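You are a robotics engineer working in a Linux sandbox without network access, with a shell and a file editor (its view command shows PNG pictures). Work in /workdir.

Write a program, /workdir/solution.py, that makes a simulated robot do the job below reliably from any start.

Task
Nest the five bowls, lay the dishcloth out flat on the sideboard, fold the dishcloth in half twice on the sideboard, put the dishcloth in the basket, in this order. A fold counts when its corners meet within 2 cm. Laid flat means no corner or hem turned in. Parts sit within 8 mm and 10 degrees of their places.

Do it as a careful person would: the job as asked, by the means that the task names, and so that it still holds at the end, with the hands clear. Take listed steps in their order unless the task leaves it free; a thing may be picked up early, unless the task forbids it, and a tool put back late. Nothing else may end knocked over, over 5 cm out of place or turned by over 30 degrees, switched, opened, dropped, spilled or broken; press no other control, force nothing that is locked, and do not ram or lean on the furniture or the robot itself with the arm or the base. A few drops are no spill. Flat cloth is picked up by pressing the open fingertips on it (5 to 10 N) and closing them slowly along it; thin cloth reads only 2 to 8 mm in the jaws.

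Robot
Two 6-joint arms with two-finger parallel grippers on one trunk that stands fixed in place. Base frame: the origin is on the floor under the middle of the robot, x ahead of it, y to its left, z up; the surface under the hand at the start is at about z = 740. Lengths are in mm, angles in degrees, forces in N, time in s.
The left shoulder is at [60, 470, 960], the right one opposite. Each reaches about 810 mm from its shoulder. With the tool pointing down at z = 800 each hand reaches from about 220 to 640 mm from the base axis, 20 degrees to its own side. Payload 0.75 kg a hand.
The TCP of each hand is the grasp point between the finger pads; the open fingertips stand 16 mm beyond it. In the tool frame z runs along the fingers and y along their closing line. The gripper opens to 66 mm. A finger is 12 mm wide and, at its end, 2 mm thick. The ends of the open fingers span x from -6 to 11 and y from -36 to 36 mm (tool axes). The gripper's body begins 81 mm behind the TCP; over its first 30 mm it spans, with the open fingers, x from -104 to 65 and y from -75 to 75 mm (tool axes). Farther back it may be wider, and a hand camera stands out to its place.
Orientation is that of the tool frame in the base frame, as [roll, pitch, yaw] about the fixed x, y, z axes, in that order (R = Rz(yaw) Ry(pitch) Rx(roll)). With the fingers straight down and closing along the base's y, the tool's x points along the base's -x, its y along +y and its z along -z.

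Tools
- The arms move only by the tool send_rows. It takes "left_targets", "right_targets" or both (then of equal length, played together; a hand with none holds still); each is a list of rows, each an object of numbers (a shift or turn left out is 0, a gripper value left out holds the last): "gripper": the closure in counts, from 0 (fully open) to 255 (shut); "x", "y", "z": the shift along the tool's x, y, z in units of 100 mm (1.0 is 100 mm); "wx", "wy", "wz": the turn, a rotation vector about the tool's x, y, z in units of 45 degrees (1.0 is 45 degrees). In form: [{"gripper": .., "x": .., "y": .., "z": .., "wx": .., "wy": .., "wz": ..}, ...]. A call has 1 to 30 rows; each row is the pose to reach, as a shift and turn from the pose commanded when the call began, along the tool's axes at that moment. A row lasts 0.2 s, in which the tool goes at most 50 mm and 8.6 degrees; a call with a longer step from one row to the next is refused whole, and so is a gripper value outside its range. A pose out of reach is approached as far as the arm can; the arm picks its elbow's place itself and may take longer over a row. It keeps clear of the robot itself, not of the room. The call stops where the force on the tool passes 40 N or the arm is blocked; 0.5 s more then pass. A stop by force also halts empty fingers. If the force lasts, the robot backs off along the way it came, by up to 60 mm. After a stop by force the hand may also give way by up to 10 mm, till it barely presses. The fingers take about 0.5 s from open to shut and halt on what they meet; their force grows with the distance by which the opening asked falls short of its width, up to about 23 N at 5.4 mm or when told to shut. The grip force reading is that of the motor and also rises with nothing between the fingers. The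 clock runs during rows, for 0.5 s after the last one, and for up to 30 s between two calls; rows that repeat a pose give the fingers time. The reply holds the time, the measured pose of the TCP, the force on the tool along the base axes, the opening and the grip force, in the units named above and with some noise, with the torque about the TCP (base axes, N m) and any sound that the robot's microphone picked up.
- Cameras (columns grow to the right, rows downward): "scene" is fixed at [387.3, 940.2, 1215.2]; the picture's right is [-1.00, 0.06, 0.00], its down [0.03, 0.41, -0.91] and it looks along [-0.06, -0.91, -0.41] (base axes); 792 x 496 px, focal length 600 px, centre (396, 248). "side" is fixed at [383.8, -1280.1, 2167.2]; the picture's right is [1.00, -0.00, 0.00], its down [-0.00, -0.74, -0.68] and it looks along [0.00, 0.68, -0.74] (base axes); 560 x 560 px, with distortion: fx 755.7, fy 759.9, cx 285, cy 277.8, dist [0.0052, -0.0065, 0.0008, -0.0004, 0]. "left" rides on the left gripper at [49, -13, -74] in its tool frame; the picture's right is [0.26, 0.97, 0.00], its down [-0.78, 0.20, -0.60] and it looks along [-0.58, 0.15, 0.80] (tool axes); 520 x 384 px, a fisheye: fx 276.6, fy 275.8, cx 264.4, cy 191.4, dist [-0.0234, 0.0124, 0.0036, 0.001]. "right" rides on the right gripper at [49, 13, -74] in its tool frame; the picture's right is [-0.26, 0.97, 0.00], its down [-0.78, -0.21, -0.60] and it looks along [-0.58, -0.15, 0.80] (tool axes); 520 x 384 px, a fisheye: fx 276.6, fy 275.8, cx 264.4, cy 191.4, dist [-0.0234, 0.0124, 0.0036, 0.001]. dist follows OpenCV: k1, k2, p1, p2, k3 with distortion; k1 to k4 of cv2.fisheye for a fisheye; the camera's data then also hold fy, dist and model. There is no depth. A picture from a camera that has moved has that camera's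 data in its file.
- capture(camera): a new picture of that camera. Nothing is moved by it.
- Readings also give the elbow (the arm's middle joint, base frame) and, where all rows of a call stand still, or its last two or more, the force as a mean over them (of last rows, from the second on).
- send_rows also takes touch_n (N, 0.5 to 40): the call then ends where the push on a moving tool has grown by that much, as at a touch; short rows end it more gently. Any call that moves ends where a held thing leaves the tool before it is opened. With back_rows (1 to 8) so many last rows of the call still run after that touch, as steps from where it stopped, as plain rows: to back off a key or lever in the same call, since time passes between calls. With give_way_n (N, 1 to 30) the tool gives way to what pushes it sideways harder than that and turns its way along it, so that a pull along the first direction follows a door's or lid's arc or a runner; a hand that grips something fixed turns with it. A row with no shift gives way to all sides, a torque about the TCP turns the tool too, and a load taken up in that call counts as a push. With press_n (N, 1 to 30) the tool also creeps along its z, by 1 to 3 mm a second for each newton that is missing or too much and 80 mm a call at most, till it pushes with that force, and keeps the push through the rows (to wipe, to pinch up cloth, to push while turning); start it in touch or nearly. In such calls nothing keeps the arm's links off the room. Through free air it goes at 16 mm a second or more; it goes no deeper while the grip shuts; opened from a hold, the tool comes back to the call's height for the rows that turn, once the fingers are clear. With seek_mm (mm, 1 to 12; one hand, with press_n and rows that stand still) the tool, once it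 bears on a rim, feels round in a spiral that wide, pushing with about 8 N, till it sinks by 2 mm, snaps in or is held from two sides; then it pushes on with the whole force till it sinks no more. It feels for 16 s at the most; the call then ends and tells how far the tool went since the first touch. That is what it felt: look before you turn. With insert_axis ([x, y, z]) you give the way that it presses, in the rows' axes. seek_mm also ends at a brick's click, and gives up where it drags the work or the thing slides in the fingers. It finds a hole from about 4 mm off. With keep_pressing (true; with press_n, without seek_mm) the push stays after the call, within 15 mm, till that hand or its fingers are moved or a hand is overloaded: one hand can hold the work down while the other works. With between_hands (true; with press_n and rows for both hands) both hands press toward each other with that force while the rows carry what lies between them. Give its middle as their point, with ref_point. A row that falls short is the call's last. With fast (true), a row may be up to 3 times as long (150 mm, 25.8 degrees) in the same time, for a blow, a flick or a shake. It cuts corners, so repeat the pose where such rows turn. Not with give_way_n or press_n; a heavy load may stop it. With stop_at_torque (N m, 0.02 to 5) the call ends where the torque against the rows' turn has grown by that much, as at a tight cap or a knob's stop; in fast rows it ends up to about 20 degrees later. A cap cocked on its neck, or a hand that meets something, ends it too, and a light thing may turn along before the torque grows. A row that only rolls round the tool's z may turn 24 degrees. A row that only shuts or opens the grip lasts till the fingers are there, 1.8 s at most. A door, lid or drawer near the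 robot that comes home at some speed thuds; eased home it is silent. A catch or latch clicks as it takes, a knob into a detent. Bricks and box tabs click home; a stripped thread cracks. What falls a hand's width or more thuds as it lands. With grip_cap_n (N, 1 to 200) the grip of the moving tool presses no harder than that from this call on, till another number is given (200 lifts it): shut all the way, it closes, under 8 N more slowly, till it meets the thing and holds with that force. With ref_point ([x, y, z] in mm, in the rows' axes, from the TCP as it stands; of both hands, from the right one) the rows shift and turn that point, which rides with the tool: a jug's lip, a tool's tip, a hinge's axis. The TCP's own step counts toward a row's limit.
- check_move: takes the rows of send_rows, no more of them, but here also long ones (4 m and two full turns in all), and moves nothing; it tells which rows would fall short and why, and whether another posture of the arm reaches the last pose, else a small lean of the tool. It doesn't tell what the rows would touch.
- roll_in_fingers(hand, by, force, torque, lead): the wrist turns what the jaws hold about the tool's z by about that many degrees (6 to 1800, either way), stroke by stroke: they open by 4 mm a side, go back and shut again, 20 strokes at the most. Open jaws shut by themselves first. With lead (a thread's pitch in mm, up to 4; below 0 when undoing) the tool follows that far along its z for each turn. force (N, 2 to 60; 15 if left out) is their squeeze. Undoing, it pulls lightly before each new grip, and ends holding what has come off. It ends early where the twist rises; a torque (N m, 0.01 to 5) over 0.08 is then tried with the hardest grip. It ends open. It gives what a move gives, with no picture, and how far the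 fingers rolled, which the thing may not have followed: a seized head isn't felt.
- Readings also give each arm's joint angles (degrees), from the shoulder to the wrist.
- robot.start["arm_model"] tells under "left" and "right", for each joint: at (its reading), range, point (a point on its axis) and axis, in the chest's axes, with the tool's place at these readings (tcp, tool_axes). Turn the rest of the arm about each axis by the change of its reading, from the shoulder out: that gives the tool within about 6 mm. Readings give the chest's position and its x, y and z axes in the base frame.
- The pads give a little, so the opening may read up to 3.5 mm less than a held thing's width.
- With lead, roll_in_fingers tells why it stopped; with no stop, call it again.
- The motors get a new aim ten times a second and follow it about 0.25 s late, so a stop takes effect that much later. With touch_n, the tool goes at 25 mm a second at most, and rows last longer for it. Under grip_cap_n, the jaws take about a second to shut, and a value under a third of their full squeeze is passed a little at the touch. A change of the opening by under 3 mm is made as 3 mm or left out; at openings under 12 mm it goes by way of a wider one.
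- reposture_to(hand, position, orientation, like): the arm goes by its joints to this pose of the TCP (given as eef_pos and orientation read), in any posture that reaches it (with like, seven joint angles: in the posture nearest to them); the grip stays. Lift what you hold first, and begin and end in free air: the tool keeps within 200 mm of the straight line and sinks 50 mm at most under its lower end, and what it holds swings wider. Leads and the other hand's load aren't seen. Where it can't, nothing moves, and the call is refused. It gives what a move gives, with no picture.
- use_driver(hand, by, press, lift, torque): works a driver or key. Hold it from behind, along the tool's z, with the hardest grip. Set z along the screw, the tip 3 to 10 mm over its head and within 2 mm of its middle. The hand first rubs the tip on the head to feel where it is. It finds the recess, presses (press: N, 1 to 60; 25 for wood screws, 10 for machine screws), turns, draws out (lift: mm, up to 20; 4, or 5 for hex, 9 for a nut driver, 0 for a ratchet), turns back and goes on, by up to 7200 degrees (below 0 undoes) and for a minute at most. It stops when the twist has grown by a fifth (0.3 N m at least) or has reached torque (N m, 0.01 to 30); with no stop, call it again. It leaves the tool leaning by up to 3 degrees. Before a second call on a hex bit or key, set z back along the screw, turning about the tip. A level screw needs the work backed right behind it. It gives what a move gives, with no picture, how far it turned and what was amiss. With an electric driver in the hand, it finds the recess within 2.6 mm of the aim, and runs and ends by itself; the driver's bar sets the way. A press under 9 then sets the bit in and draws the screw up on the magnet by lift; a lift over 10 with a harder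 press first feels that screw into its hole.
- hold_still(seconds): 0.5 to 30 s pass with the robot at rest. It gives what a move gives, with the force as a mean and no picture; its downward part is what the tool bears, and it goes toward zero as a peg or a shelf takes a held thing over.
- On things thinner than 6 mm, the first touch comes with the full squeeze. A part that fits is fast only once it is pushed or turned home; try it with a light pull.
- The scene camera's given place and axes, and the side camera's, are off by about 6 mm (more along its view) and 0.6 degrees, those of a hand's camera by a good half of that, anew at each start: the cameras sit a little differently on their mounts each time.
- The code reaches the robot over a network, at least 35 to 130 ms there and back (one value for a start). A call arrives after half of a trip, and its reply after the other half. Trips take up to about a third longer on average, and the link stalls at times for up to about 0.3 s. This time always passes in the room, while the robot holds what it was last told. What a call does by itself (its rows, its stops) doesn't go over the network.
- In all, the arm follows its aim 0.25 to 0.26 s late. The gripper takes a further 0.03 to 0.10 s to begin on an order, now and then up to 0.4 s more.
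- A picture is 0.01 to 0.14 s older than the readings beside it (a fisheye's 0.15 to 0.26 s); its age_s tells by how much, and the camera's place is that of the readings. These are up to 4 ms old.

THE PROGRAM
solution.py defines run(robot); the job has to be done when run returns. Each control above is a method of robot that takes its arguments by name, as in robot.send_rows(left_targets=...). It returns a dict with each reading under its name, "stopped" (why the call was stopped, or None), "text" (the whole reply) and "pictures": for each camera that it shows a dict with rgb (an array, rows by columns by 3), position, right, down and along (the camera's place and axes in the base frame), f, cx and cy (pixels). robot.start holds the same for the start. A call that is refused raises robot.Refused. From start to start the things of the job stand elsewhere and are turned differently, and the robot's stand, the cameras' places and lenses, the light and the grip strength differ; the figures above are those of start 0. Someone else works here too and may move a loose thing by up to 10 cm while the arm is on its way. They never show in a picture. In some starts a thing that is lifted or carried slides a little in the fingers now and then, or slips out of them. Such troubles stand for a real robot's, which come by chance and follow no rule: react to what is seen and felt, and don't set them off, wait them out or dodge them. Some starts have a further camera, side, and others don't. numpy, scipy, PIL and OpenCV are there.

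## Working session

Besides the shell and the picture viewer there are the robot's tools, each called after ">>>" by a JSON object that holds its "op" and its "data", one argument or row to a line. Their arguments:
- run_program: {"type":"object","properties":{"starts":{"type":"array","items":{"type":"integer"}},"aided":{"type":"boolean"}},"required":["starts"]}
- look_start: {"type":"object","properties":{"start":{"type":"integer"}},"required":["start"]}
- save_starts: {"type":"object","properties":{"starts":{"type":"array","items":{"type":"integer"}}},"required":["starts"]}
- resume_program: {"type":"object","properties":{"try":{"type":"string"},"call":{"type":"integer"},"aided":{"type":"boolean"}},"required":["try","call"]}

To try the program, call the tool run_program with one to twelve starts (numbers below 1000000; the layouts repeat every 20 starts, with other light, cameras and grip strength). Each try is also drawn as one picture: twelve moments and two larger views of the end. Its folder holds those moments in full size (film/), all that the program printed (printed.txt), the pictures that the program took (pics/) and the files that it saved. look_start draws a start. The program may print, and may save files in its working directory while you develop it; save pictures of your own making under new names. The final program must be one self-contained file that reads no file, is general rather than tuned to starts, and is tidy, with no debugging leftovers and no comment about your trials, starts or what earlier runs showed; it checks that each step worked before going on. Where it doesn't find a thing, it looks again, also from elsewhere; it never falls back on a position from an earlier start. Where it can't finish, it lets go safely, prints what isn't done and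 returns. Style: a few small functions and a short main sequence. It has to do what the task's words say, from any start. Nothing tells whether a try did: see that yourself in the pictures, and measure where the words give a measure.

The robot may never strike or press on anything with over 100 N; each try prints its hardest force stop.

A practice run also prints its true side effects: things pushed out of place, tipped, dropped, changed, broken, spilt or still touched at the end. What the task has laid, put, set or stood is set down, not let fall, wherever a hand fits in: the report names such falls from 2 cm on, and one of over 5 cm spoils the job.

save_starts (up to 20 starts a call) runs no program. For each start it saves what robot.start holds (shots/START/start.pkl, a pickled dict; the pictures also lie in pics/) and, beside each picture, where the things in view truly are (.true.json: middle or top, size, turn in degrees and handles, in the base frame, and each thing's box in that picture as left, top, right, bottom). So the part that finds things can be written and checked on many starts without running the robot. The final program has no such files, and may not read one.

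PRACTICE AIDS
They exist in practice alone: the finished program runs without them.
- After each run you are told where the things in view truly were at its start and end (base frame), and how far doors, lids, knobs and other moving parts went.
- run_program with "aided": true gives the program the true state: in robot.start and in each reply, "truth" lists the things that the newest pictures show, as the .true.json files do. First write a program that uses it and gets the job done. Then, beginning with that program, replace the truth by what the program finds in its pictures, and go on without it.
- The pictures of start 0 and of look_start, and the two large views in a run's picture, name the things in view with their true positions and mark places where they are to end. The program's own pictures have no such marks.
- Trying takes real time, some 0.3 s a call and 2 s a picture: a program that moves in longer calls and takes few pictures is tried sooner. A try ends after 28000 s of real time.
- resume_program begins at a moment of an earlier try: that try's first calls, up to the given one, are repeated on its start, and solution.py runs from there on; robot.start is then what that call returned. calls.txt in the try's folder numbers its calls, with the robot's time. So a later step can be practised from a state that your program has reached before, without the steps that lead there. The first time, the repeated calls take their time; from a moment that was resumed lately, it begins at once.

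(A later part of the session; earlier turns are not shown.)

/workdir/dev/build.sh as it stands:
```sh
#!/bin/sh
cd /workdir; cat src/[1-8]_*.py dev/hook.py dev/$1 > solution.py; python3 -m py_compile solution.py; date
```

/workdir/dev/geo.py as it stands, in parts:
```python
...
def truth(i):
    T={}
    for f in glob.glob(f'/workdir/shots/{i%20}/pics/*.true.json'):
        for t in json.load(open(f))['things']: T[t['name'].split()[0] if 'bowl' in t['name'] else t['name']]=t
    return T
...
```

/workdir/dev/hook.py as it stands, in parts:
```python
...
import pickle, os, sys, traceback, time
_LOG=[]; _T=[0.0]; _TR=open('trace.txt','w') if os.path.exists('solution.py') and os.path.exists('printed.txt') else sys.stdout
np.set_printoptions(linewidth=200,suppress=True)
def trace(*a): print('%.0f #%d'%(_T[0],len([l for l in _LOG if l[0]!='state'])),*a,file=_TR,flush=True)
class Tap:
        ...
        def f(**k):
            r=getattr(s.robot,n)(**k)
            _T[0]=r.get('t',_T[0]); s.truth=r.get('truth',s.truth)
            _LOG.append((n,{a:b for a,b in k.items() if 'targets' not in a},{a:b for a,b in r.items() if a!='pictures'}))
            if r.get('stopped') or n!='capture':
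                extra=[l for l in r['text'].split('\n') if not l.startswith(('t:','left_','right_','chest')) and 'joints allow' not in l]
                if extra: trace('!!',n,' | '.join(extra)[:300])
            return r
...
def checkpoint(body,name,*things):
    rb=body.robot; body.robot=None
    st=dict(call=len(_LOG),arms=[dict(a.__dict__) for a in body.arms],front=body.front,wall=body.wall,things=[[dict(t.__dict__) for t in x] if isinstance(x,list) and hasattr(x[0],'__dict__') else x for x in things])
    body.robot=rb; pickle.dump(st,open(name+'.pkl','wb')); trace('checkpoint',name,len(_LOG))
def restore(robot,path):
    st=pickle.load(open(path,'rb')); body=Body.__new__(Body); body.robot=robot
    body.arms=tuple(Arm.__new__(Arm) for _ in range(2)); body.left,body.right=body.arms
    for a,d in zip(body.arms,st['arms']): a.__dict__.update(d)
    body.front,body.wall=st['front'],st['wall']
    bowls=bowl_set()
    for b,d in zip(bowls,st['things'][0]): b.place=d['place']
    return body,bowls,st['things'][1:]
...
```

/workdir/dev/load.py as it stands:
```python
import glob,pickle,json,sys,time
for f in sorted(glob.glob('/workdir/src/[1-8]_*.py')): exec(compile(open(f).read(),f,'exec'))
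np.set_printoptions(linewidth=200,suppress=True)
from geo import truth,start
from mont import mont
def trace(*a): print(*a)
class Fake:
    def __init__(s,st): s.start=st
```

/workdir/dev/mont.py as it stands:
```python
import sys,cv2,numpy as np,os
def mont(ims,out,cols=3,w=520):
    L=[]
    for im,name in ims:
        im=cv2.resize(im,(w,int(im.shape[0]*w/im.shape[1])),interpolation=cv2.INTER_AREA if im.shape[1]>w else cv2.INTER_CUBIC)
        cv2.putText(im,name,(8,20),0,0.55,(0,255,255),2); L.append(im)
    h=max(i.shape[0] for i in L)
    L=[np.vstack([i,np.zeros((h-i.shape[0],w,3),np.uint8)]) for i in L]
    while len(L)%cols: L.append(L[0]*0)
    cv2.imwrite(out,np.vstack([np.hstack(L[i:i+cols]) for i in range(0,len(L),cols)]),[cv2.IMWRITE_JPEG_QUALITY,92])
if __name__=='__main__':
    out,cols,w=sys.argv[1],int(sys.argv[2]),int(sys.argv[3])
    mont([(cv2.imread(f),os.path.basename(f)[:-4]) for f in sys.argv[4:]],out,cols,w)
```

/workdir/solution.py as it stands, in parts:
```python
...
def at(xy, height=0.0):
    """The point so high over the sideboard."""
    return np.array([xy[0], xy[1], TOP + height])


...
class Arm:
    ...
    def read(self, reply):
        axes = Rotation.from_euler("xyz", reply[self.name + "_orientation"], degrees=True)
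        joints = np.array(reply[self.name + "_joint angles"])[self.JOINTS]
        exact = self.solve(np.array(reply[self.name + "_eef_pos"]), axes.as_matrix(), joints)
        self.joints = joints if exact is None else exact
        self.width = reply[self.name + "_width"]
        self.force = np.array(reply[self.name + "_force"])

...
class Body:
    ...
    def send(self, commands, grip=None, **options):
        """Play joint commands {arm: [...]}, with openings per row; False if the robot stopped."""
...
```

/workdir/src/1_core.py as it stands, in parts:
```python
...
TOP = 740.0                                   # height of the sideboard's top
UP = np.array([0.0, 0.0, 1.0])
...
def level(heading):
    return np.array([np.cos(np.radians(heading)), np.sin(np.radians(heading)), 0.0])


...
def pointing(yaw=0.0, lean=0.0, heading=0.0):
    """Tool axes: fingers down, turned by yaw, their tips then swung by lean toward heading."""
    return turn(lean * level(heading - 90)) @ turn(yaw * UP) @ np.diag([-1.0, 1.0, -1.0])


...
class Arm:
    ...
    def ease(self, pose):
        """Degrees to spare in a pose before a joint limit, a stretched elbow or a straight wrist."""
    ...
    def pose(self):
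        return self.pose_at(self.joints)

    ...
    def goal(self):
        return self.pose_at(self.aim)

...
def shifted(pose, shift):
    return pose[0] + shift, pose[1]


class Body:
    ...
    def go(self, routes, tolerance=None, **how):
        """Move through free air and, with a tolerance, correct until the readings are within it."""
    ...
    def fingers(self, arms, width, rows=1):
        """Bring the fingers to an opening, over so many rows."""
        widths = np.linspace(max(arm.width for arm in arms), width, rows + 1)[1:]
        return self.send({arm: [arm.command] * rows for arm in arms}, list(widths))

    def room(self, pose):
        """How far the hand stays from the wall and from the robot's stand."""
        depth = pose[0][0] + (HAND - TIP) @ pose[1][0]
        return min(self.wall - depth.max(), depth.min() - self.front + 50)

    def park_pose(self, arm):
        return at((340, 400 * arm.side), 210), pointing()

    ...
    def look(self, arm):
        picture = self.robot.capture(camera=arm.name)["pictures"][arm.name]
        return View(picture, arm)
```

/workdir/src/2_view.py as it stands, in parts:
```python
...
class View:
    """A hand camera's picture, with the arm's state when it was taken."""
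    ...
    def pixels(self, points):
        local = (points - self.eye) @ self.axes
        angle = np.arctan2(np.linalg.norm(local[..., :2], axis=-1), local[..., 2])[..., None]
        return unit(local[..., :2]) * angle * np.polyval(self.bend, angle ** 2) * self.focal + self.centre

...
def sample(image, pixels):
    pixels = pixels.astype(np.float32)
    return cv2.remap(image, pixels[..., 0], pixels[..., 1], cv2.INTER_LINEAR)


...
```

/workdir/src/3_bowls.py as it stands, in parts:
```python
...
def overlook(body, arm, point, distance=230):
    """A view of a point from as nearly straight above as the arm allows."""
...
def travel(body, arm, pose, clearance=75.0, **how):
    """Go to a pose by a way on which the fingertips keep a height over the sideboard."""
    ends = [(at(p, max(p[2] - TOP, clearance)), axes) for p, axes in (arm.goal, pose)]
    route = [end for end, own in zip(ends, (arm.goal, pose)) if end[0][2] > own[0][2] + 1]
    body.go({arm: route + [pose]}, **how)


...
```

View /workdir/v/a.png

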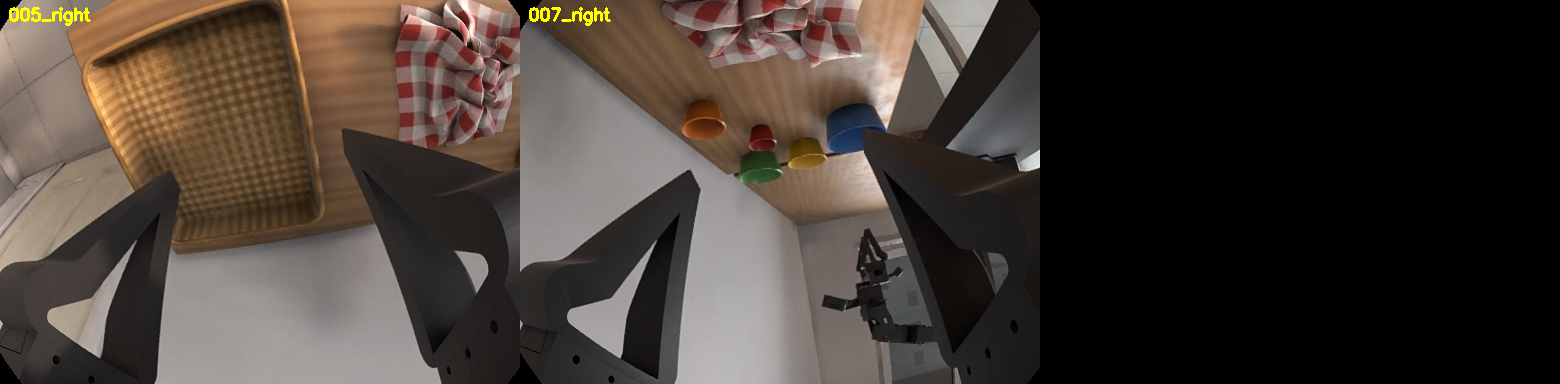

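```bash
cd /workdir && tail -4 runs/004_start0/calls.txt | cut -c1-200; head -8 runs/004_start0/calls.txt | cut -c1-200; cat > dev/m2.py <<'E'
def main(robot):
    body,bowls,_=restore(robot,'/workdir/runs/004_start0/nested.pkl')
    travel(body,body.left,body.park_pose(body.left))
    for arm in (body.right,body.left):
        for p,d in (((425,-30,740),330),((425,-30,740),230)):
            v=overlook(body,arm,np.array(p,float),d); trace(arm.name,v.eye.round(),arm.pose[0].round())
        travel(body,arm,body.park_pose(arm))
    trace(robot.truth)
E
sh dev/build.sh m2.py
```

```text
109 149.4 s send_rows
110 150.7 s send_rows
111 152.9 s send_rows
112 153.0 s capture
1 1.4 s reposture_to
2 3.4 s reposture_to
3 5.2 s send_rows
4 5.3 s capture
5 9.1 s send_rows
6 9.2 s capture
7 11.2 s send_rows
8 11.3 s capture
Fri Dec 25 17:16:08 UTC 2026
```

>>> {"op": "resume_program", "data": {
  "try": "004_start0",
  "call": 112,
  "aided": true
}}

```text
start 0: the program ran to its end; ended at 171 s after 11 calls; force stops 0; side effects: none; picture: runs/005_start0/film.png
truly, at the start (base frame, mm): blue prep bowl middle [337.0, 271.0, 765.0], turned -92.0 degrees; green prep bowl middle [542.0, 370.0, 763.0], turned -90.0 degrees; yellow prep bowl middle [436.0, 351.0, 761.0], turned -90.0 degrees; orange prep bowl middle [562.0, 136.0, 759.0], turned -85.0 degrees; red prep bowl middle [501.0, 243.0, 757.0], turned -108.0 degrees; dishcloth middle [417.0, -28.0, 753.0], its own corners [[337.0, 77.0, 741.0], [332.0, -116.0, 741.0], [520.0, -131.0, 751.0], [513.0, 60.0, 741.0]], 40% lying open; sideboard top [448.0, -30.0, 740.0], turned 90.0 degrees; cloth basket top [440.0, -355.0, 744.0], turned -90.0 degrees; basket middle [440.0, -355.0, 762.0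], turned -90.0 degrees
truly, at the end (base frame, mm): blue prep bowl middle [335.0, 269.0, 765.0], turned -91.0 degrees; green prep bowl middle [337.0, 272.0, 767.0], turned -76.0 degrees; yellow prep bowl middle [338.0, 277.0, 769.0], turned -93.0 degrees; orange prep bowl middle [337.0, 279.0, 771.0], turned -154.0 degrees; red prep bowl middle [336.0, 275.0, 773.0], turned -116.0 degrees; dishcloth middle [417.0, -28.0, 753.0], its own corners [[337.0, 77.0, 741.0], [332.0, -116.0, 741.0], [520.0, -131.0, 751.0], [513.0, 60.0, 741.0]], 40% lying open; sideboard top [448.0, -30.0, 740.0], turned 90.0 degrees; cloth basket top [440.0, -355.0, 744.0], turned -90.0 degrees; basket middle [440.0, -355.0, 762.0], turned -90.0 degrees
```

```bash
cd /workdir && ls runs/005_start0 runs/005_start0/pics; cat runs/005_start0/trace.txt runs/005_start0/printed.txt | cut -c1-900; python3 dev/mont.py v/a.png 2 780 $(ls runs/005_start0/pics/*.png | tail -4)
```

```text
runs/005_start0:
calls.txt
film
film.png
log.pkl
pics
printed.txt
solution.py
trace.txt

runs/005_start0/pics:
136_left.json
136_left.png
139_right.json
139_right.png
142_right.json
142_right.png
145_left.json
145_left.png
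147_left.json
147_left.png
158 #3 right [ 316.   -3. 1050.] [364. -19. 963.]
160 #5 right [348. -11. 956.] [396. -27. 869.]
166 #8 left [ 285.  -13. 1037.] [336. -12. 955.]
168 #10 left [326. -18. 946.] [377. -16. 864.]
171 #11 [{'name': 'blue prep bowl', 'centre': [335.0, 269.0, 765.0], 'size': [112.0, 110.0, 50.0], 'yaw': -91.0, 'tilt': 0, 'foot_top_z': [740.0, 790.0]}, {'name': 'green prep bowl', 'centre': [337.0, 272.0, 767.0], 'size': [96.0, 95.0, 47.0], 'yaw': -76.0, 'tilt': 0, 'foot_top_z': [744.0, 791.0]}, {'name': 'yellow prep bowl', 'centre': [338.0, 277.0, 769.0], 'size': [81.0, 80.0, 43.0], 'yaw': -93.0, 'tilt': 0, 'foot_top_z': [748.0, 791.0]}, {'name': 'orange prep bowl', 'centre': [337.0, 279.0, 771.0], 'size': [65.0, 64.0, 39.0], 'yaw': -154.0, 'tilt': 0, 'foot_top_z': [752.0, 791.0]}, {'name': 'red prep bowl', 'centre': [336.0, 275.0, 773.0], 'size': [50.0, 49.0, 35.0], 'yaw': -116.0, 'tilt': 0, 'foot_top_z': [756.0, 791.0]}, {'name': 'dishcloth', 'centre': [417.0, -28.0, 753.0], 'corners': [[337.0, 77.0, 741.0], [332.0, -116.0, 741.0], [520.0, -131.0, 751.0], [513.0, 60.0, 741.0]], 'to
```

View /workdir/v/a.png

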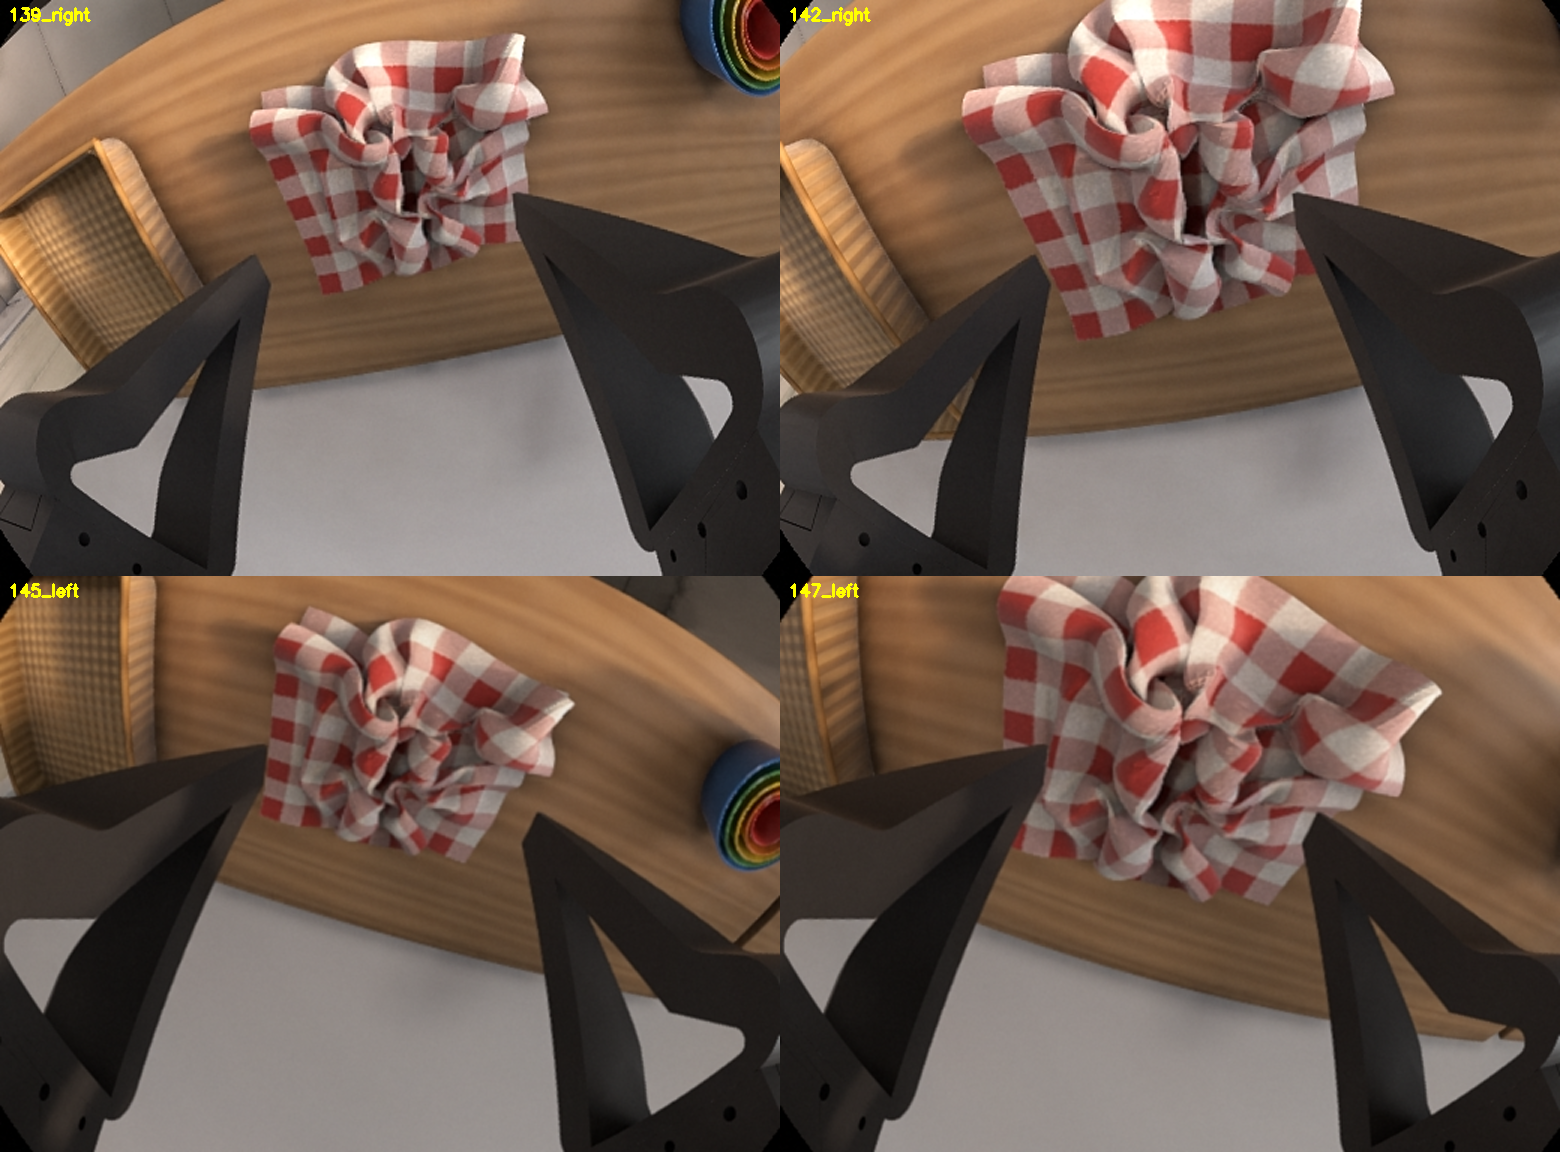

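```bash
cd /workdir && cat > dev/views.py <<'E'
"""load the views of a run: views(run) -> list of View-like"""
from load import *
from PIL import Image
class RV(View):
    def __init__(s,path,rec):
        pic=json.load(open(path[:-4]+'.json')); pic=pic.get('camera_data',pic); pic['rgb']=np.array(Image.open(path).convert('RGB'))
        s.path=path; s.raw=pic['rgb']; s.rec=rec
        class A: pass
        a=A(); a.joints=rec[2]; a.width=rec[3]; a.name=rec[1]; a.side=1 if rec[1]=='left' else -1
        View.__init__(s,pic,a)
    def place(s): s.eye,s.axes,s.tool=s.rec[4:7]
def views(run):
    import os
    d='/workdir/runs/'+run; log,V=pickle.load(open(d+'/log.pkl','rb'))
    fs=[f for f in sorted(glob.glob(d+'/pics/*.png')) if ('left' in f[-9:] or 'right' in f[-10:])]
    fs=fs[len(fs)-len(V):]
    return [RV(f,r) for f,r in zip(fs,V)],log
def topview(v,x0=240,x1=650,y0=-300,y1=200,h=1,res=1.0,img=None):
    X,Y=np.meshgrid(np.arange(x1,x0,-res),np.arange(y1,y0,-res),indexing='ij')
    P=np.stack([X,Y,np.full(X.shape,TOP+h)],-1)
    return sample(v.raw if img is None else img,v.pixels(P))
def save(path,ims,cols):
    h=max(i.shape[0] for i in ims); w=max(i.shape[1] for i in ims); rows=-(-len(ims)//cols)
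    out=np.zeros((h*rows,w*cols,3),np.uint8)
    for k,i in enumerate(ims):
        if i.ndim==2: i=np.dstack([i.astype(np.uint8)*(255 if i.dtype==bool else 1)]*3)
        out[k//cols*h:k//cols*h+i.shape[0],k%cols*w:k%cols*w+i.shape[1]]=np.clip(i,0,255)
    Image.fromarray(out).save(path)
E
cat runs/005_start0/pics/139_right.json | head -c 600; echo; cd dev; python3 -c "
from views import *
V,log=views('005_start0')
ims=[]
for v in V:
    im=topview(v,300,560,-170,120,res=0.45).copy()
    for c in truth(0)['dishcloth']['corners']: cv2.circle(im,(int((120-c[1])/.45),int((560-c[0])/.45)),4,(0,255,0),1)
    ims.append(im)
save('../v/a.png',ims,2)
"
```

```text
{"position": [321.9, -8.8, 1049.1], "right": [0.276, 0.9609, -0.0206], "down": [0.7807, -0.2116, 0.5881], "along": [0.5607, -0.1784, -0.8085], "f": 276.6, "cx": 264.4, "cy": 191.4, "fy": 275.8, "dist": [-0.0234, 0.0124, 0.0036, 0.001], "model": "fisheye", "age_s": 0.212}
```

View /workdir/v/a.png

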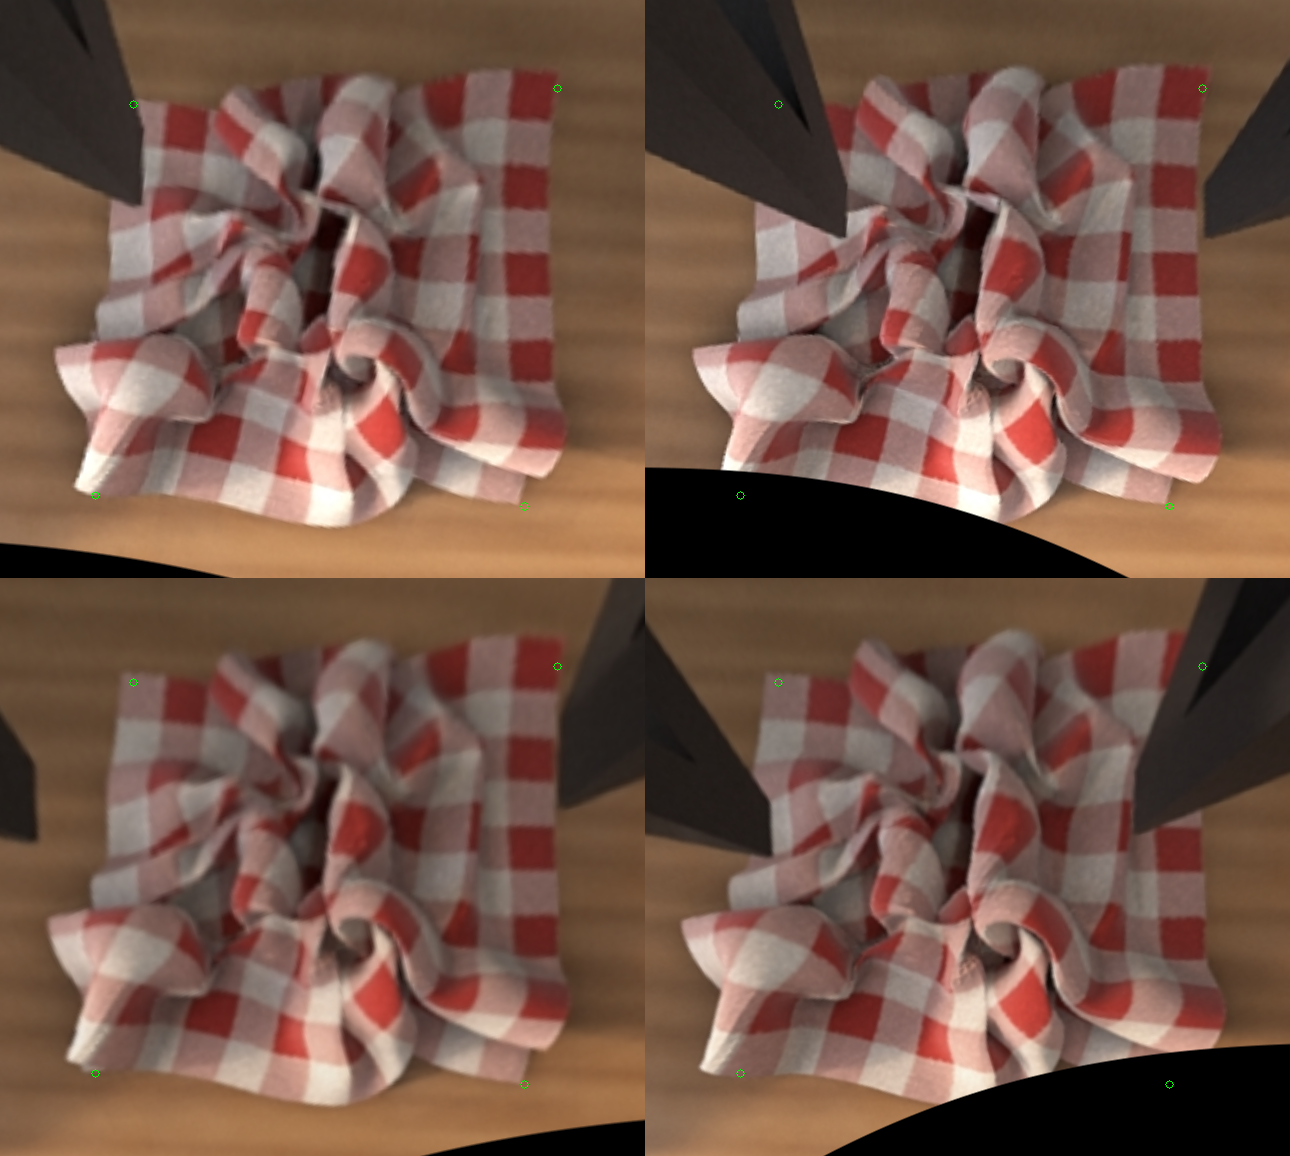

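```bash
cd /workdir && cat >> dev/hook.py <<'E'
def cloth_truth(body,cam='left'):
    rb=body.robot
    for t in rb.truth or []:
        if t['name']=='dishcloth': return t
def tc(body,label=''):
    t=cloth_truth(body)
    trace('CLOTH',label,None if t is None else (np.array(t['own_corners']).astype(int).tolist(),t['top_z'],t['lies_open']))
    return None if t is None else np.array(t['own_corners'])
E
cat > dev/m3.py <<'E'
def st(body,l=''):
    trace(l,*[(a.name,a.pose[0].round(1).tolist(),(a.pose[0]-a.goal[0]).round(1).tolist(),a.force.tolist(),a.width) for a in body.arms])
def main(robot):
    body,bowls,_=restore(robot,'/workdir/runs/004_start0/nested.pkl')
    L,R=body.arms
    C={L:np.array([514,63,740.]),R:np.array([524,-130,740.])}
    yaw={L:-45,R:45}
    P={a:(C[a]-level(45*a.side)*13+UP*2.3,pointing(yaw[a],25,yaw[a])) for a in (L,R)}
    trace([(a.ease(P[a]),body.room(P[a])) for a in (L,R)])
    for a in (L,R): travel(body,a,shifted(P[a],60*UP),width=30)
    body.go({a:[shifted(P[a],15*UP)] for a in (L,R)},speed=80,tolerance=1.2); st(body,'above')
    body.look(L); body.look(R); tc(body)
    for h in (4,1,-2,-5):
        body.go({a:[shifted(P[a],h*UP)] for a in (L,R)},speed=30,rest=2); st(body,h)
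    body.look(L); body.look(R); tc(body)
    body.fingers([L,R],14,rows=5); st(body,'half')
    body.look(L); body.look(R); tc(body)
    body.fingers([L,R],0,rows=5); st(body,'shut')
    body.look(L); body.look(R); tc(body)
    body.go({a:[shifted(P[a],60*UP)] for a in (L,R)},speed=60); st(body,'up')
    body.look(L); body.look(R); tc(body); robot.capture(camera='scene')
    Q={a:(np.array([540,-50+a.side*130,1070.]),pointing(yaw[a]*.5,45,yaw[a]*.5)) for a in (L,R)}
    body.go({a:[Q[a]] for a in (L,R)},speed=120); st(body,'high')
    body.look(L); body.look(R); tc(body); robot.capture(camera='scene'); robot.capture(camera='side')
E
sh dev/build.sh m3.py
```

```text
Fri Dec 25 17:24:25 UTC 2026
```

>>> {"op": "resume_program", "data": {
  "try": "004_start0",
  "call": 112,
  "aided": true
}}

```text
start 0: the program ran to its end; ended at 192 s after 31 calls; force stops 0; side effects: dish cloth is still touched; picture: runs/006_start0/film.png
truly, at the start (base frame, mm): blue prep bowl middle [337.0, 271.0, 765.0], turned -92.0 degrees; green prep bowl middle [542.0, 370.0, 763.0], turned -90.0 degrees; yellow prep bowl middle [436.0, 351.0, 761.0], turned -90.0 degrees; orange prep bowl middle [562.0, 136.0, 759.0], turned -85.0 degrees; red prep bowl middle [501.0, 243.0, 757.0], turned -108.0 degrees; dishcloth middle [417.0, -28.0, 753.0], its own corners [[337.0, 77.0, 741.0], [332.0, -116.0, 741.0], [520.0, -131.0, 751.0], [513.0, 60.0, 741.0]], 40% lying open; sideboard top [448.0, -30.0, 740.0], turned 90.0 degrees; cloth basket top [440.0, -355.0, 744.0], turned -90.0 degrees; basket middle [440.0, -355.0, 762.0], turned -90.0 degrees
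truly, at the end (base frame, mm): blue prep bowl middle [335.0, 269.0, 765.0], turned -91.0 degrees; green prep bowl middle [337.0, 272.0, 767.0], turned -76.0 degrees; yellow prep bowl middle [338.0, 277.0, 769.0], turned -93.0 degrees; orange prep bowl middle [337.0, 279.0, 771.0], turned -154.0 degrees; red prep bowl middle [336.0, 275.0, 773.0], turned -116.0 degrees; dishcloth middle [545.0, -55.0, 934.0], its own corners [[541.0, 128.0, 809.0], [522.0, -225.0, 808.0], [529.0, -188.0, 1079.0], [539.0, 74.0, 1061.0]], 24% lying open; sideboard top [448.0, -30.0, 740.0], turned 90.0 degrees; cloth basket top [440.0, -355.0, 744.0], turned -90.0 degrees; basket middle [440.0, -355.0, 762.0], turned -90.0 degrees
```

```bash
cd /workdir && cat runs/006_start0/trace.txt | cut -c1-400; python3 dev/mont.py v/a.png 4 400 $(ls runs/006_start0/pics/*.png | tail -15)
```

```text
0 #0 [(np.float64(16.374733755918697), np.float64(85.95890174798762)), (np.float64(15.157396640910026), np.float64(75.95890174798751))]
165 #8 above ('left', [505.0, 53.7, 757.1], [0.2, -0.1, -0.2], [4.3, -3.5, -3.8], 30.0) ('right', [514.0, -120.2, 756.3], [-0.8, 0.6, -1.0], [2.1, 1.8, -3.1], 30.0)
165 #10 CLOTH  ([[337, 77, 741], [332, -116, 741], [520, -131, 751], [513, 60, 741]], 788.0, 0.4)
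167 #11 4 ('left', [504.8, 53.0, 751.3], [0.0, -0.8, 5.0], [-6.6, 6.1, 1.6], 30.0) ('right', [514.4, -119.7, 748.3], [-0.4, 1.1, 2.0], [-5.2, -4.7, 2.4], 30.0)
168 #12 1 ('left', [505.0, 52.9, 748.9], [0.2, -1.0, 5.6], [-4.8, 4.5, 2.8], 30.0) ('right', [515.9, -118.4, 748.0], [1.1, 2.4, 4.7], [-5.6, -3.9, 4.7], 30.0)
169 #13 -2 ('left', [505.9, 52.1, 748.3], [1.1, -1.7, 8.0], [-4.5, 4.1, 4.7], 30.0) ('right', [518.9, -117.1, 748.0], [4.1, 3.7, 7.7], [-3.9, -3.5, 5.4], 30.0)
171 #14 -5 ('left', [506.4, 51.5, 747.9], [1.6, -2.3, 10.6], [-6.9, 6.1, 6.7], 30.0) ('right', [520.3, -116.3, 747.9], [5.5, 4.5, 10.6], [-1.9, -2.4, 7.1], 30.0)
171 #16 CLOTH  ([[337, 77, 741], [331, -116, 741], [527, -127, 747], [515, 58, 741]], 788.0, 0.4)
178 #17 half ('left', [507.7, 48.8, 748.0], [2.9, -5.0, 10.7], [-1.8, 0.1, 5.7], 12.5) ('right', [520.1, -114.3, 748.0], [5.3, 6.5, 10.7], [-4.9, -1.8, 6.3], 12.7)
178 #19 CLOTH  ([[337, 77, 741], [332, -117, 741], [515, -123, 754], [509, 48, 741]], 789.0, 0.42)
186 #20 shut ('left', [508.6, 49.2, 748.0], [3.8, -4.6, 10.7], [-5.8, 4.1, 5.0], 2.1) ('right', [521.0, -114.8, 747.8], [6.2, 6.0, 10.5], [0.1, -0.1, 7.6], 1.9)
186 #22 CLOTH  ([[337, 78, 741], [340, -125, 741], [513, -123, 757], [508, 46, 741]], 790.0, 0.44)
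188 #23 up ('left', [503.2, 55.6, 799.5], [-1.6, 1.8, -2.8], [0.3, 0.7, -3.9], 1.9) ('right', [513.3, -119.1, 799.8], [-1.5, 1.7, -2.5], [-0.6, -0.8, -4.3], 1.9)
188 #25 CLOTH  ([[336, 78, 741], [343, -127, 741], [506, -128, 810], [502, 52, 792]], 810.0, 0.45)
191 #27 high ('left', [539.3, 82.7, 1068.6], [-0.7, 2.7, -1.4], [4.3, -3.7, -2.9], 1.9) ('right', [540.9, -180.1, 1072.1], [0.9, -0.1, 2.1], [0.7, -0.1, -3.8], 1.7)
191 #29 CLOTH  ([[533, 126, 808], [520, -220, 807], [529, -188, 1079], [539, 74, 1061]], 1082.0, 0.23)
```

View /workdir/v/a.png

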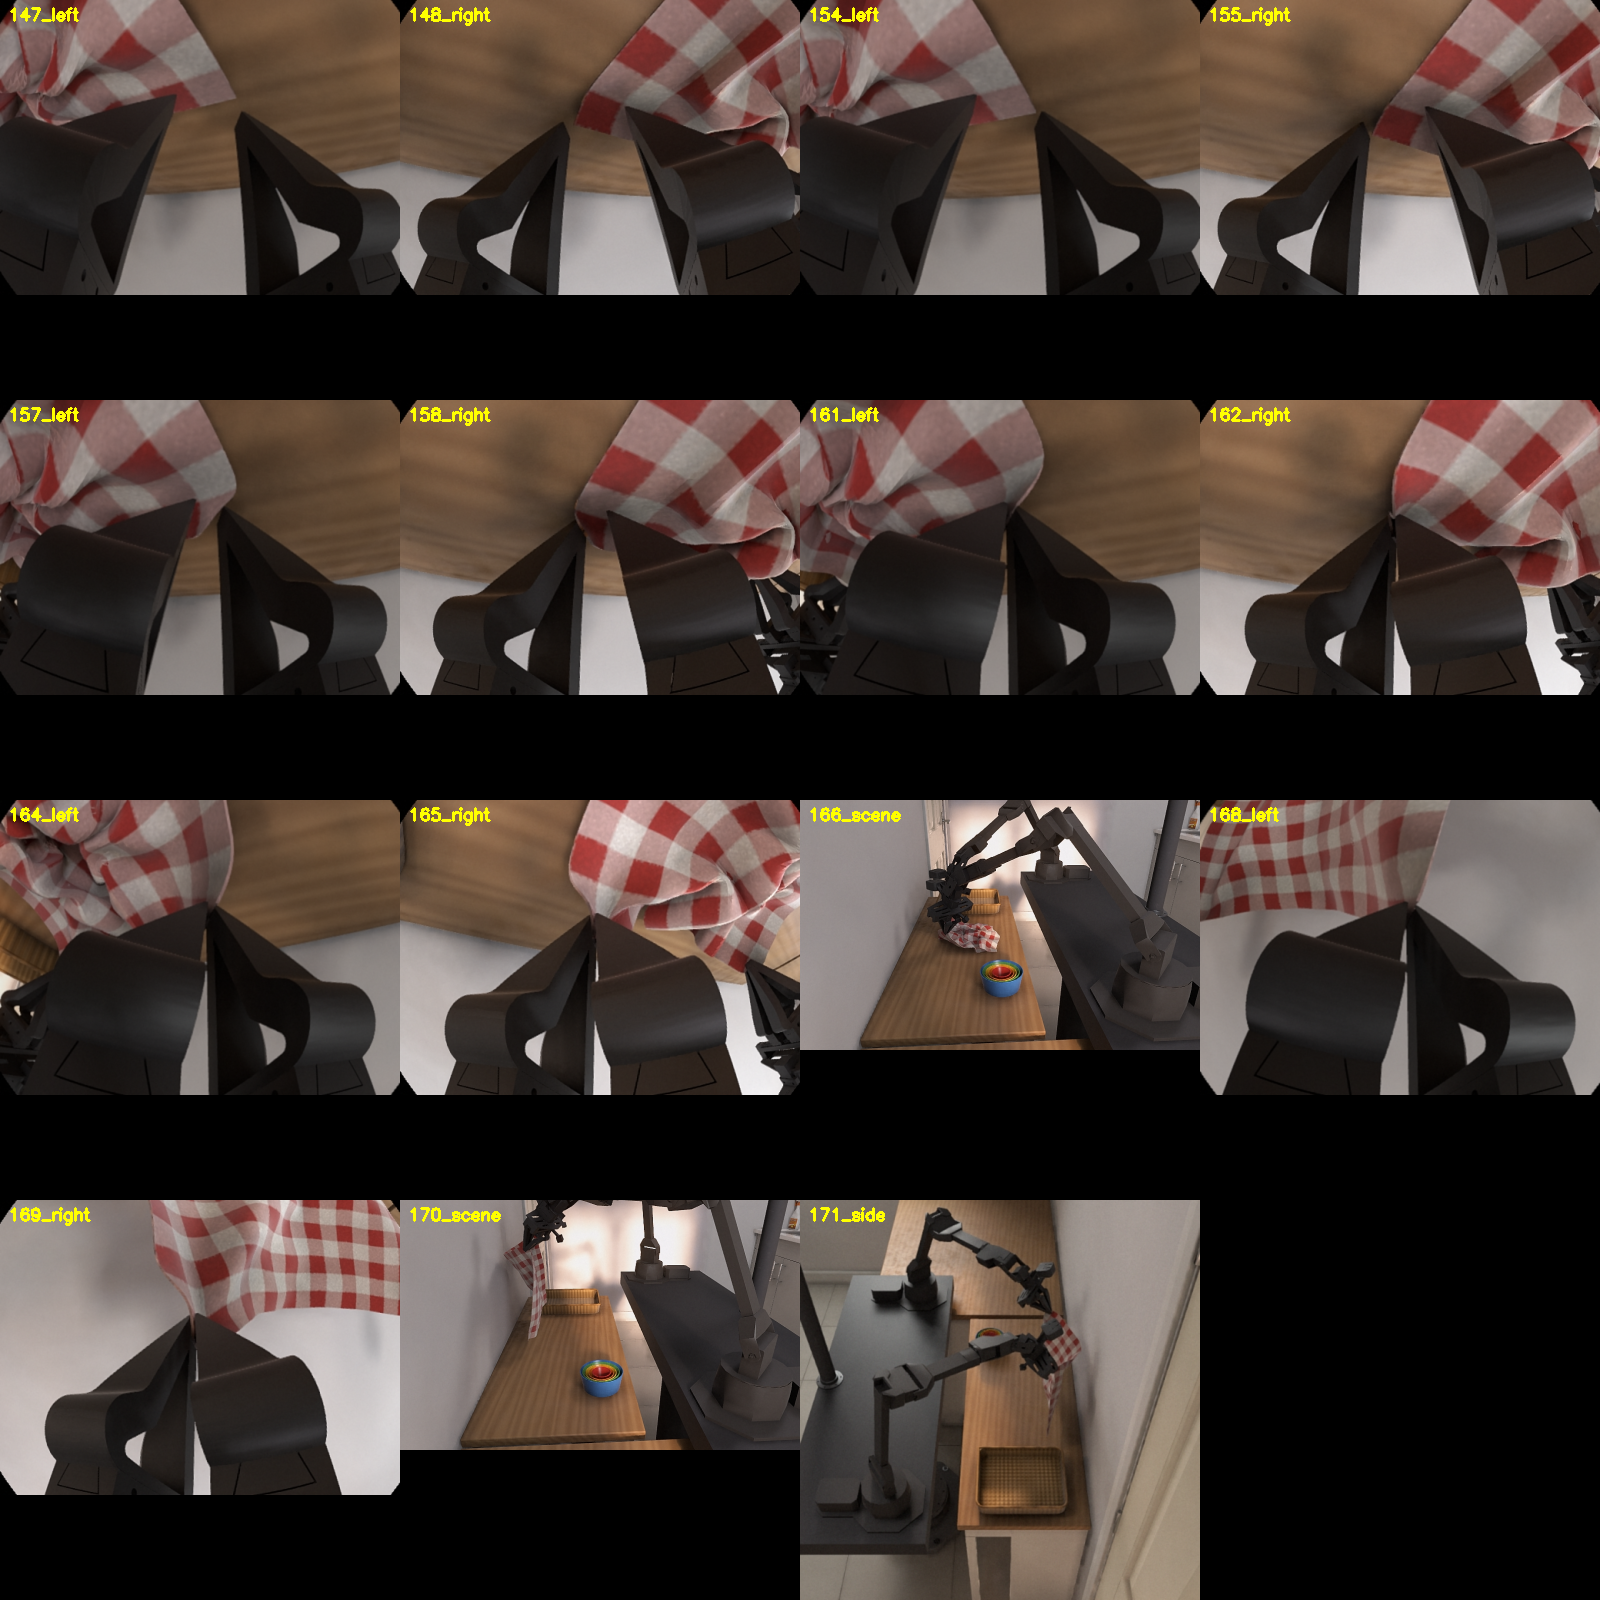

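```bash
cd /workdir
python3 - <<'E'
import re
s=open('dev/hook.py').read()
s=s.replace("_LOG=[]; _T=[0.0];","_LOG=[]; _T=[0.0]; _B=[0];")
s=s.replace("len([l for l in _LOG if l[0]!='state'])","len(_LOG)+_B[0]").replace("call=len(_LOG)","call=len(_LOG)+_B[0]").replace("trace('checkpoint',name,len(_LOG))","trace('checkpoint',name)")
s=s.replace("body.front,body.wall=st['front'],st['wall']","body.front,body.wall=st['front'],st['wall']; _B[0]=st['call']")
s+='''def st(body,l='',arms=None):
    trace(l,*[(a.name[0],a.pose[0].round(1).tolist(),(a.pose[0]-a.goal[0]).round(1).tolist(),a.force.tolist(),a.width) for a in (arms or body.arms)])
'''
open('dev/hook.py','w').write(s)
E
python3 -c "
import sys; sys.path.insert(0,'dev')
from geo import *
print([truth(i)['blue']['centre'][:2] for i in range(20)])"
cat > dev/xp.py <<'E'
def hold(point,yaw,lean):
    return point+UP*6.5*abs(np.sin(np.radians(lean))),pointing(yaw,lean,yaw)
def xpinch(body,P,width=30,look=True):
    arms=list(P)
    for a in arms: travel(body,a,shifted(P[a],60*UP),width=width)
    body.go({a:[shifted(P[a],15*UP)] for a in arms},speed=80,tolerance=1.2)
    depth={a:1.0 for a in arms}
    for k in range(6):
        body.go({a:[shifted(P[a],depth[a]*UP)] for a in arms},speed=30,rest=2); st(body,'press',arms)
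        soft=[a for a in arms if a.force[2]<7]
        if not soft: break
        for a in soft: depth[a]-=3
    if look: [body.look(a) for a in arms]
    body.send({a:[a.command]*3 for a in arms},[width*.7,14,0]); st(body,'shut',arms)
    if look: [body.look(a) for a in arms]; tc(body,'shut')
    return {a:a.pose[0][2]-P[a][0][2] for a in arms}
def xview(body,c=(400,-20)):
    L,R=body.arms
    travel(body,L,body.park_pose(L))
    overlook(body,R,at(c),400); return tc(body,'view')
E
cat > dev/build.sh <<'E'
#!/bin/sh
cd /workdir; cat src/[1-8]_*.py dev/hook.py dev/xp.py dev/$1 > solution.py; python3 -m py_compile solution.py; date
E
cat > dev/m4.py <<'E'
def main(robot):
    body,bowls,_=restore(robot,'/workdir/runs/004_start0/nested.pkl')
    L,R=body.arms
    C={L:np.array([514,63,740.]),R:np.array([524,-130,740.])}
    P={a:hold(C[a]-level(45*a.side)*13,-45*a.side,25) for a in (L,R)}
    dz=xpinch(body,P,look=False); trace(dz)
    Y=-30; W=160
    def both(x,h,w=W,yaw=-45,lean=20): return {a:hold(at((x,Y+a.side*w),h),yaw*a.side,lean) for a in (L,R)}
    def route(*ws): return {a:[w[a] for w in ws] for a in (L,R)}
    body.go({a:[shifted(P[a],40*UP)] for a in (L,R)},speed=60)
    body.go(route(both(450,290,150)),speed=120); 
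    body.go(route(both(450,290,160)),speed=50,rest=5); st(body,'high'); body.look(L); body.look(R); robot.capture(camera='side'); tc(body)
    checkpoint(body,'hang',bowls)
    body.go(route(both(275,275)),speed=80,rest=8);st(body,'near'); body.look(L);  robot.capture(camera='scene'); tc(body)
    body.go(route(both(280,250),both(390,135)),speed=80); robot.capture(camera='scene'); tc(body)
    body.go(route(both(495,25),both(520,10)),speed=80); st(body,'laid'); body.look(L); body.look(R);robot.capture(camera='scene'); tc(body)
    body.fingers([L,R],30); st(body,'open');body.look(L); body.look(R); tc(body)
    body.go(route(both(520,70)),speed=80);body.look(L); body.look(R); tc(body)
    xview(body)
    checkpoint(body,'flat',bowls)
E
sh dev/build.sh m4.py
```

```text
[[337.0, 271.0], [338.0, 221.0], [339.0, 320.0], [333.0, 288.0], [356.0, 196.0], [349.0, 220.0], [333.0, 319.0], [338.0, 272.0], [350.0, 206.0], [341.0, 278.0], [324.0, 262.0], [356.0, 245.0], [343.0, 242.0], [351.0, 196.0], [333.0, 201.0], [358.0, 226.0], [324.0, 319.0], [339.0, 253.0], [361.0, 168.0], [338.0, 182.0]]
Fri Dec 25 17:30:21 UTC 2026
```

>>> {"op": "resume_program", "data": {
  "try": "004_start0",
  "call": 112,
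  "aided": true
}}

```text
start 0: the program ran to its end; ended at 207 s after 38 calls; force stops 0; side effects: none; picture: runs/007_start0/film.png
truly, at the start (base frame, mm): blue prep bowl middle [337.0, 271.0, 765.0], turned -92.0 degrees; green prep bowl middle [542.0, 370.0, 763.0], turned -90.0 degrees; yellow prep bowl middle [436.0, 351.0, 761.0], turned -90.0 degrees; orange prep bowl middle [562.0, 136.0, 759.0], turned -85.0 degrees; red prep bowl middle [501.0, 243.0, 757.0], turned -108.0 degrees; dishcloth middle [417.0, -28.0, 753.0], its own corners [[337.0, 77.0, 741.0], [332.0, -116.0, 741.0], [520.0, -131.0, 751.0], [513.0, 60.0, 741.0]], 40% lying open; sideboard top [448.0, -30.0, 740.0], turned 90.0 degrees; cloth basket top [440.0, -355.0, 744.0], turned -90.0 degrees; basket middle [440.0, -355.0, 762.0], turned -90.0 degrees
truly, at the end (base frame, mm): blue prep bowl middle [335.0, 269.0, 765.0], turned -91.0 degrees; green prep bowl middle [337.0, 272.0, 767.0], turned -76.0 degrees; yellow prep bowl middle [338.0, 277.0, 769.0], turned -93.0 degrees; orange prep bowl middle [337.0, 279.0, 771.0], turned -154.0 degrees; red prep bowl middle [336.0, 275.0, 773.0], turned -116.0 degrees; dishcloth middle [405.0, -33.0, 741.0], its own corners [[259.0, 150.0, 744.0], [269.0, -208.0, 741.0], [540.0, -208.0, 754.0], [528.0, 140.0, 741.0]], 100% lying open; sideboard top [448.0, -30.0, 740.0], turned 90.0 degrees; cloth basket top [440.0, -355.0, 744.0], turned -90.0 degrees; basket middle [440.0, -355.0, 762.0], turned -90.0 degrees
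```

```bash
cd /workdir && cat runs/007_start0/trace.txt | cut -c1-260; python3 dev/mont.py v/a.png 4 400 $(ls runs/007_start0/pics/*.png | tail -14)
```

```text
167 #121 press ('l', [505.8, 51.1, 751.0], [1.0, -2.7, 7.2], [-5.8, 4.4, 3.0], 30.0) ('r', [515.5, -119.9, 748.4], [0.7, 0.9, 4.6], [-4.2, -3.5, 3.5], 30.0)
168 #122 press ('l', [506.1, 50.9, 748.5], [1.3, -2.9, 7.7], [-6.7, 5.2, 4.0], 30.0) ('r', [516.7, -118.3, 748.0], [1.9, 2.5, 7.3], [-6.3, -3.7, 5.5], 30.0)
169 #123 press ('l', [506.6, 49.9, 748.3], [1.8, -3.9, 10.6], [-4.9, 4.6, 4.1], 30.0) ('r', [517.9, -117.2, 747.9], [3.1, 3.6, 10.1], [-6.7, -4.9, 7.5], 30.0)
170 #124 press ('l', [507.8, 48.7, 748.4], [3.0, -5.1, 13.7], [-5.4, 4.9, 6.5], 30.0) ('r', [518.1, -117.1, 747.8], [3.3, 3.7, 10.0], [-4.9, -4.5, 6.9], 30.0)
172 #125 press ('l', [508.8, 47.4, 748.0], [4.0, -6.4, 16.3], [-5.6, 5.3, 8.1], 29.8) ('r', [519.2, -116.5, 747.6], [4.4, 4.4, 12.9], [-6.7, -4.2, 8.9], 30.0)
178 #126 shut ('l', [510.1, 46.5, 747.8], [5.3, -7.3, 16.0], [-4.7, 3.7, 7.9], 2.1) ('r', [520.3, -114.6, 747.8], [5.5, 6.2, 13.0], [-3.0, -1.9, 7.7], 3.6)
178 #126 {<<run_path>.Arm object at 0x7fb829929be0>: np.float64(5.014543646548304), <<run_path>.Arm object at 0x7fb829f27b10>: np.float64(5.024077879365564)}
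185 #129 high ('l', [448.7, 128.6, 1034.8], [-1.3, -1.4, 2.6], [8.6, -7.1, 2.3], 2.1) ('r', [449.0, -189.1, 1034.8], [-1.0, 0.9, 2.6], [7.9, 6.2, 2.4], 1.7)
185 #132 CLOTH  ([[425, 154, 774], [424, -201, 769], [441, -199, 1047], [446, 122, 1027]], 1047.0, 0.18)
185 #132 checkpoint hang
190 #133 near ('l', [273.4, 131.0, 1023.1], [-1.6, 1.0, 5.9], [3.0, -4.4, 0.8], 2.1) ('r', [274.9, -190.0, 1023.3], [-0.1, -0.0, 6.0], [3.9, 5.8, 1.0], 1.7)
190 #135 CLOTH  ([[248, 153, 760], [249, -201, 759], [267, -199, 1037], [271, 125, 1014]], 1037.0, 0.17)
194 #137 CLOTH  ([[256, 159, 744], [260, -199, 741], [382, -198, 894], [388, 126, 876]], 894.0, 0.55)
197 #138 laid ('l', [522.0, 128.0, 758.8], [2.0, -2.0, 6.6], [-7.8, 4.0, 2.1], 2.1) ('r', [521.7, -187.4, 757.2], [1.7, 2.6, 4.9], [-6.3, -3.9, 2.2], 1.7)
197 #141 CLOTH  ([[259, 150, 744], [269, -208, 741], [512, -198, 768], [520, 126, 752]], 768.0, 1.0)
198 #142 open ('l', [522.2, 127.9, 758.8], [2.2, -2.1, 6.6], [-1.8, 1.1, 2.0], 30.0) ('r', [521.7, -188.5, 757.0], [1.7, 1.5, 4.7], [-6.8, -3.3, 2.9], 29.8)
198 #144 CLOTH  ([[259, 150, 744], [269, -208, 741], [529, -201, 766], [528, 140, 741]], 766.0, 1.0)
200 #147 CLOTH  ([[259, 150, 744], [269, -208, 741], [540, -208, 754], [528, 140, 741]], 754.0, 1.0)
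207 #150 CLOTH view ([[259, 150, 744], [269, -208, 741], [540, -208, 754], [528, 140, 741]], 754.0, 1.0)
207 #150 checkpoint flat
```

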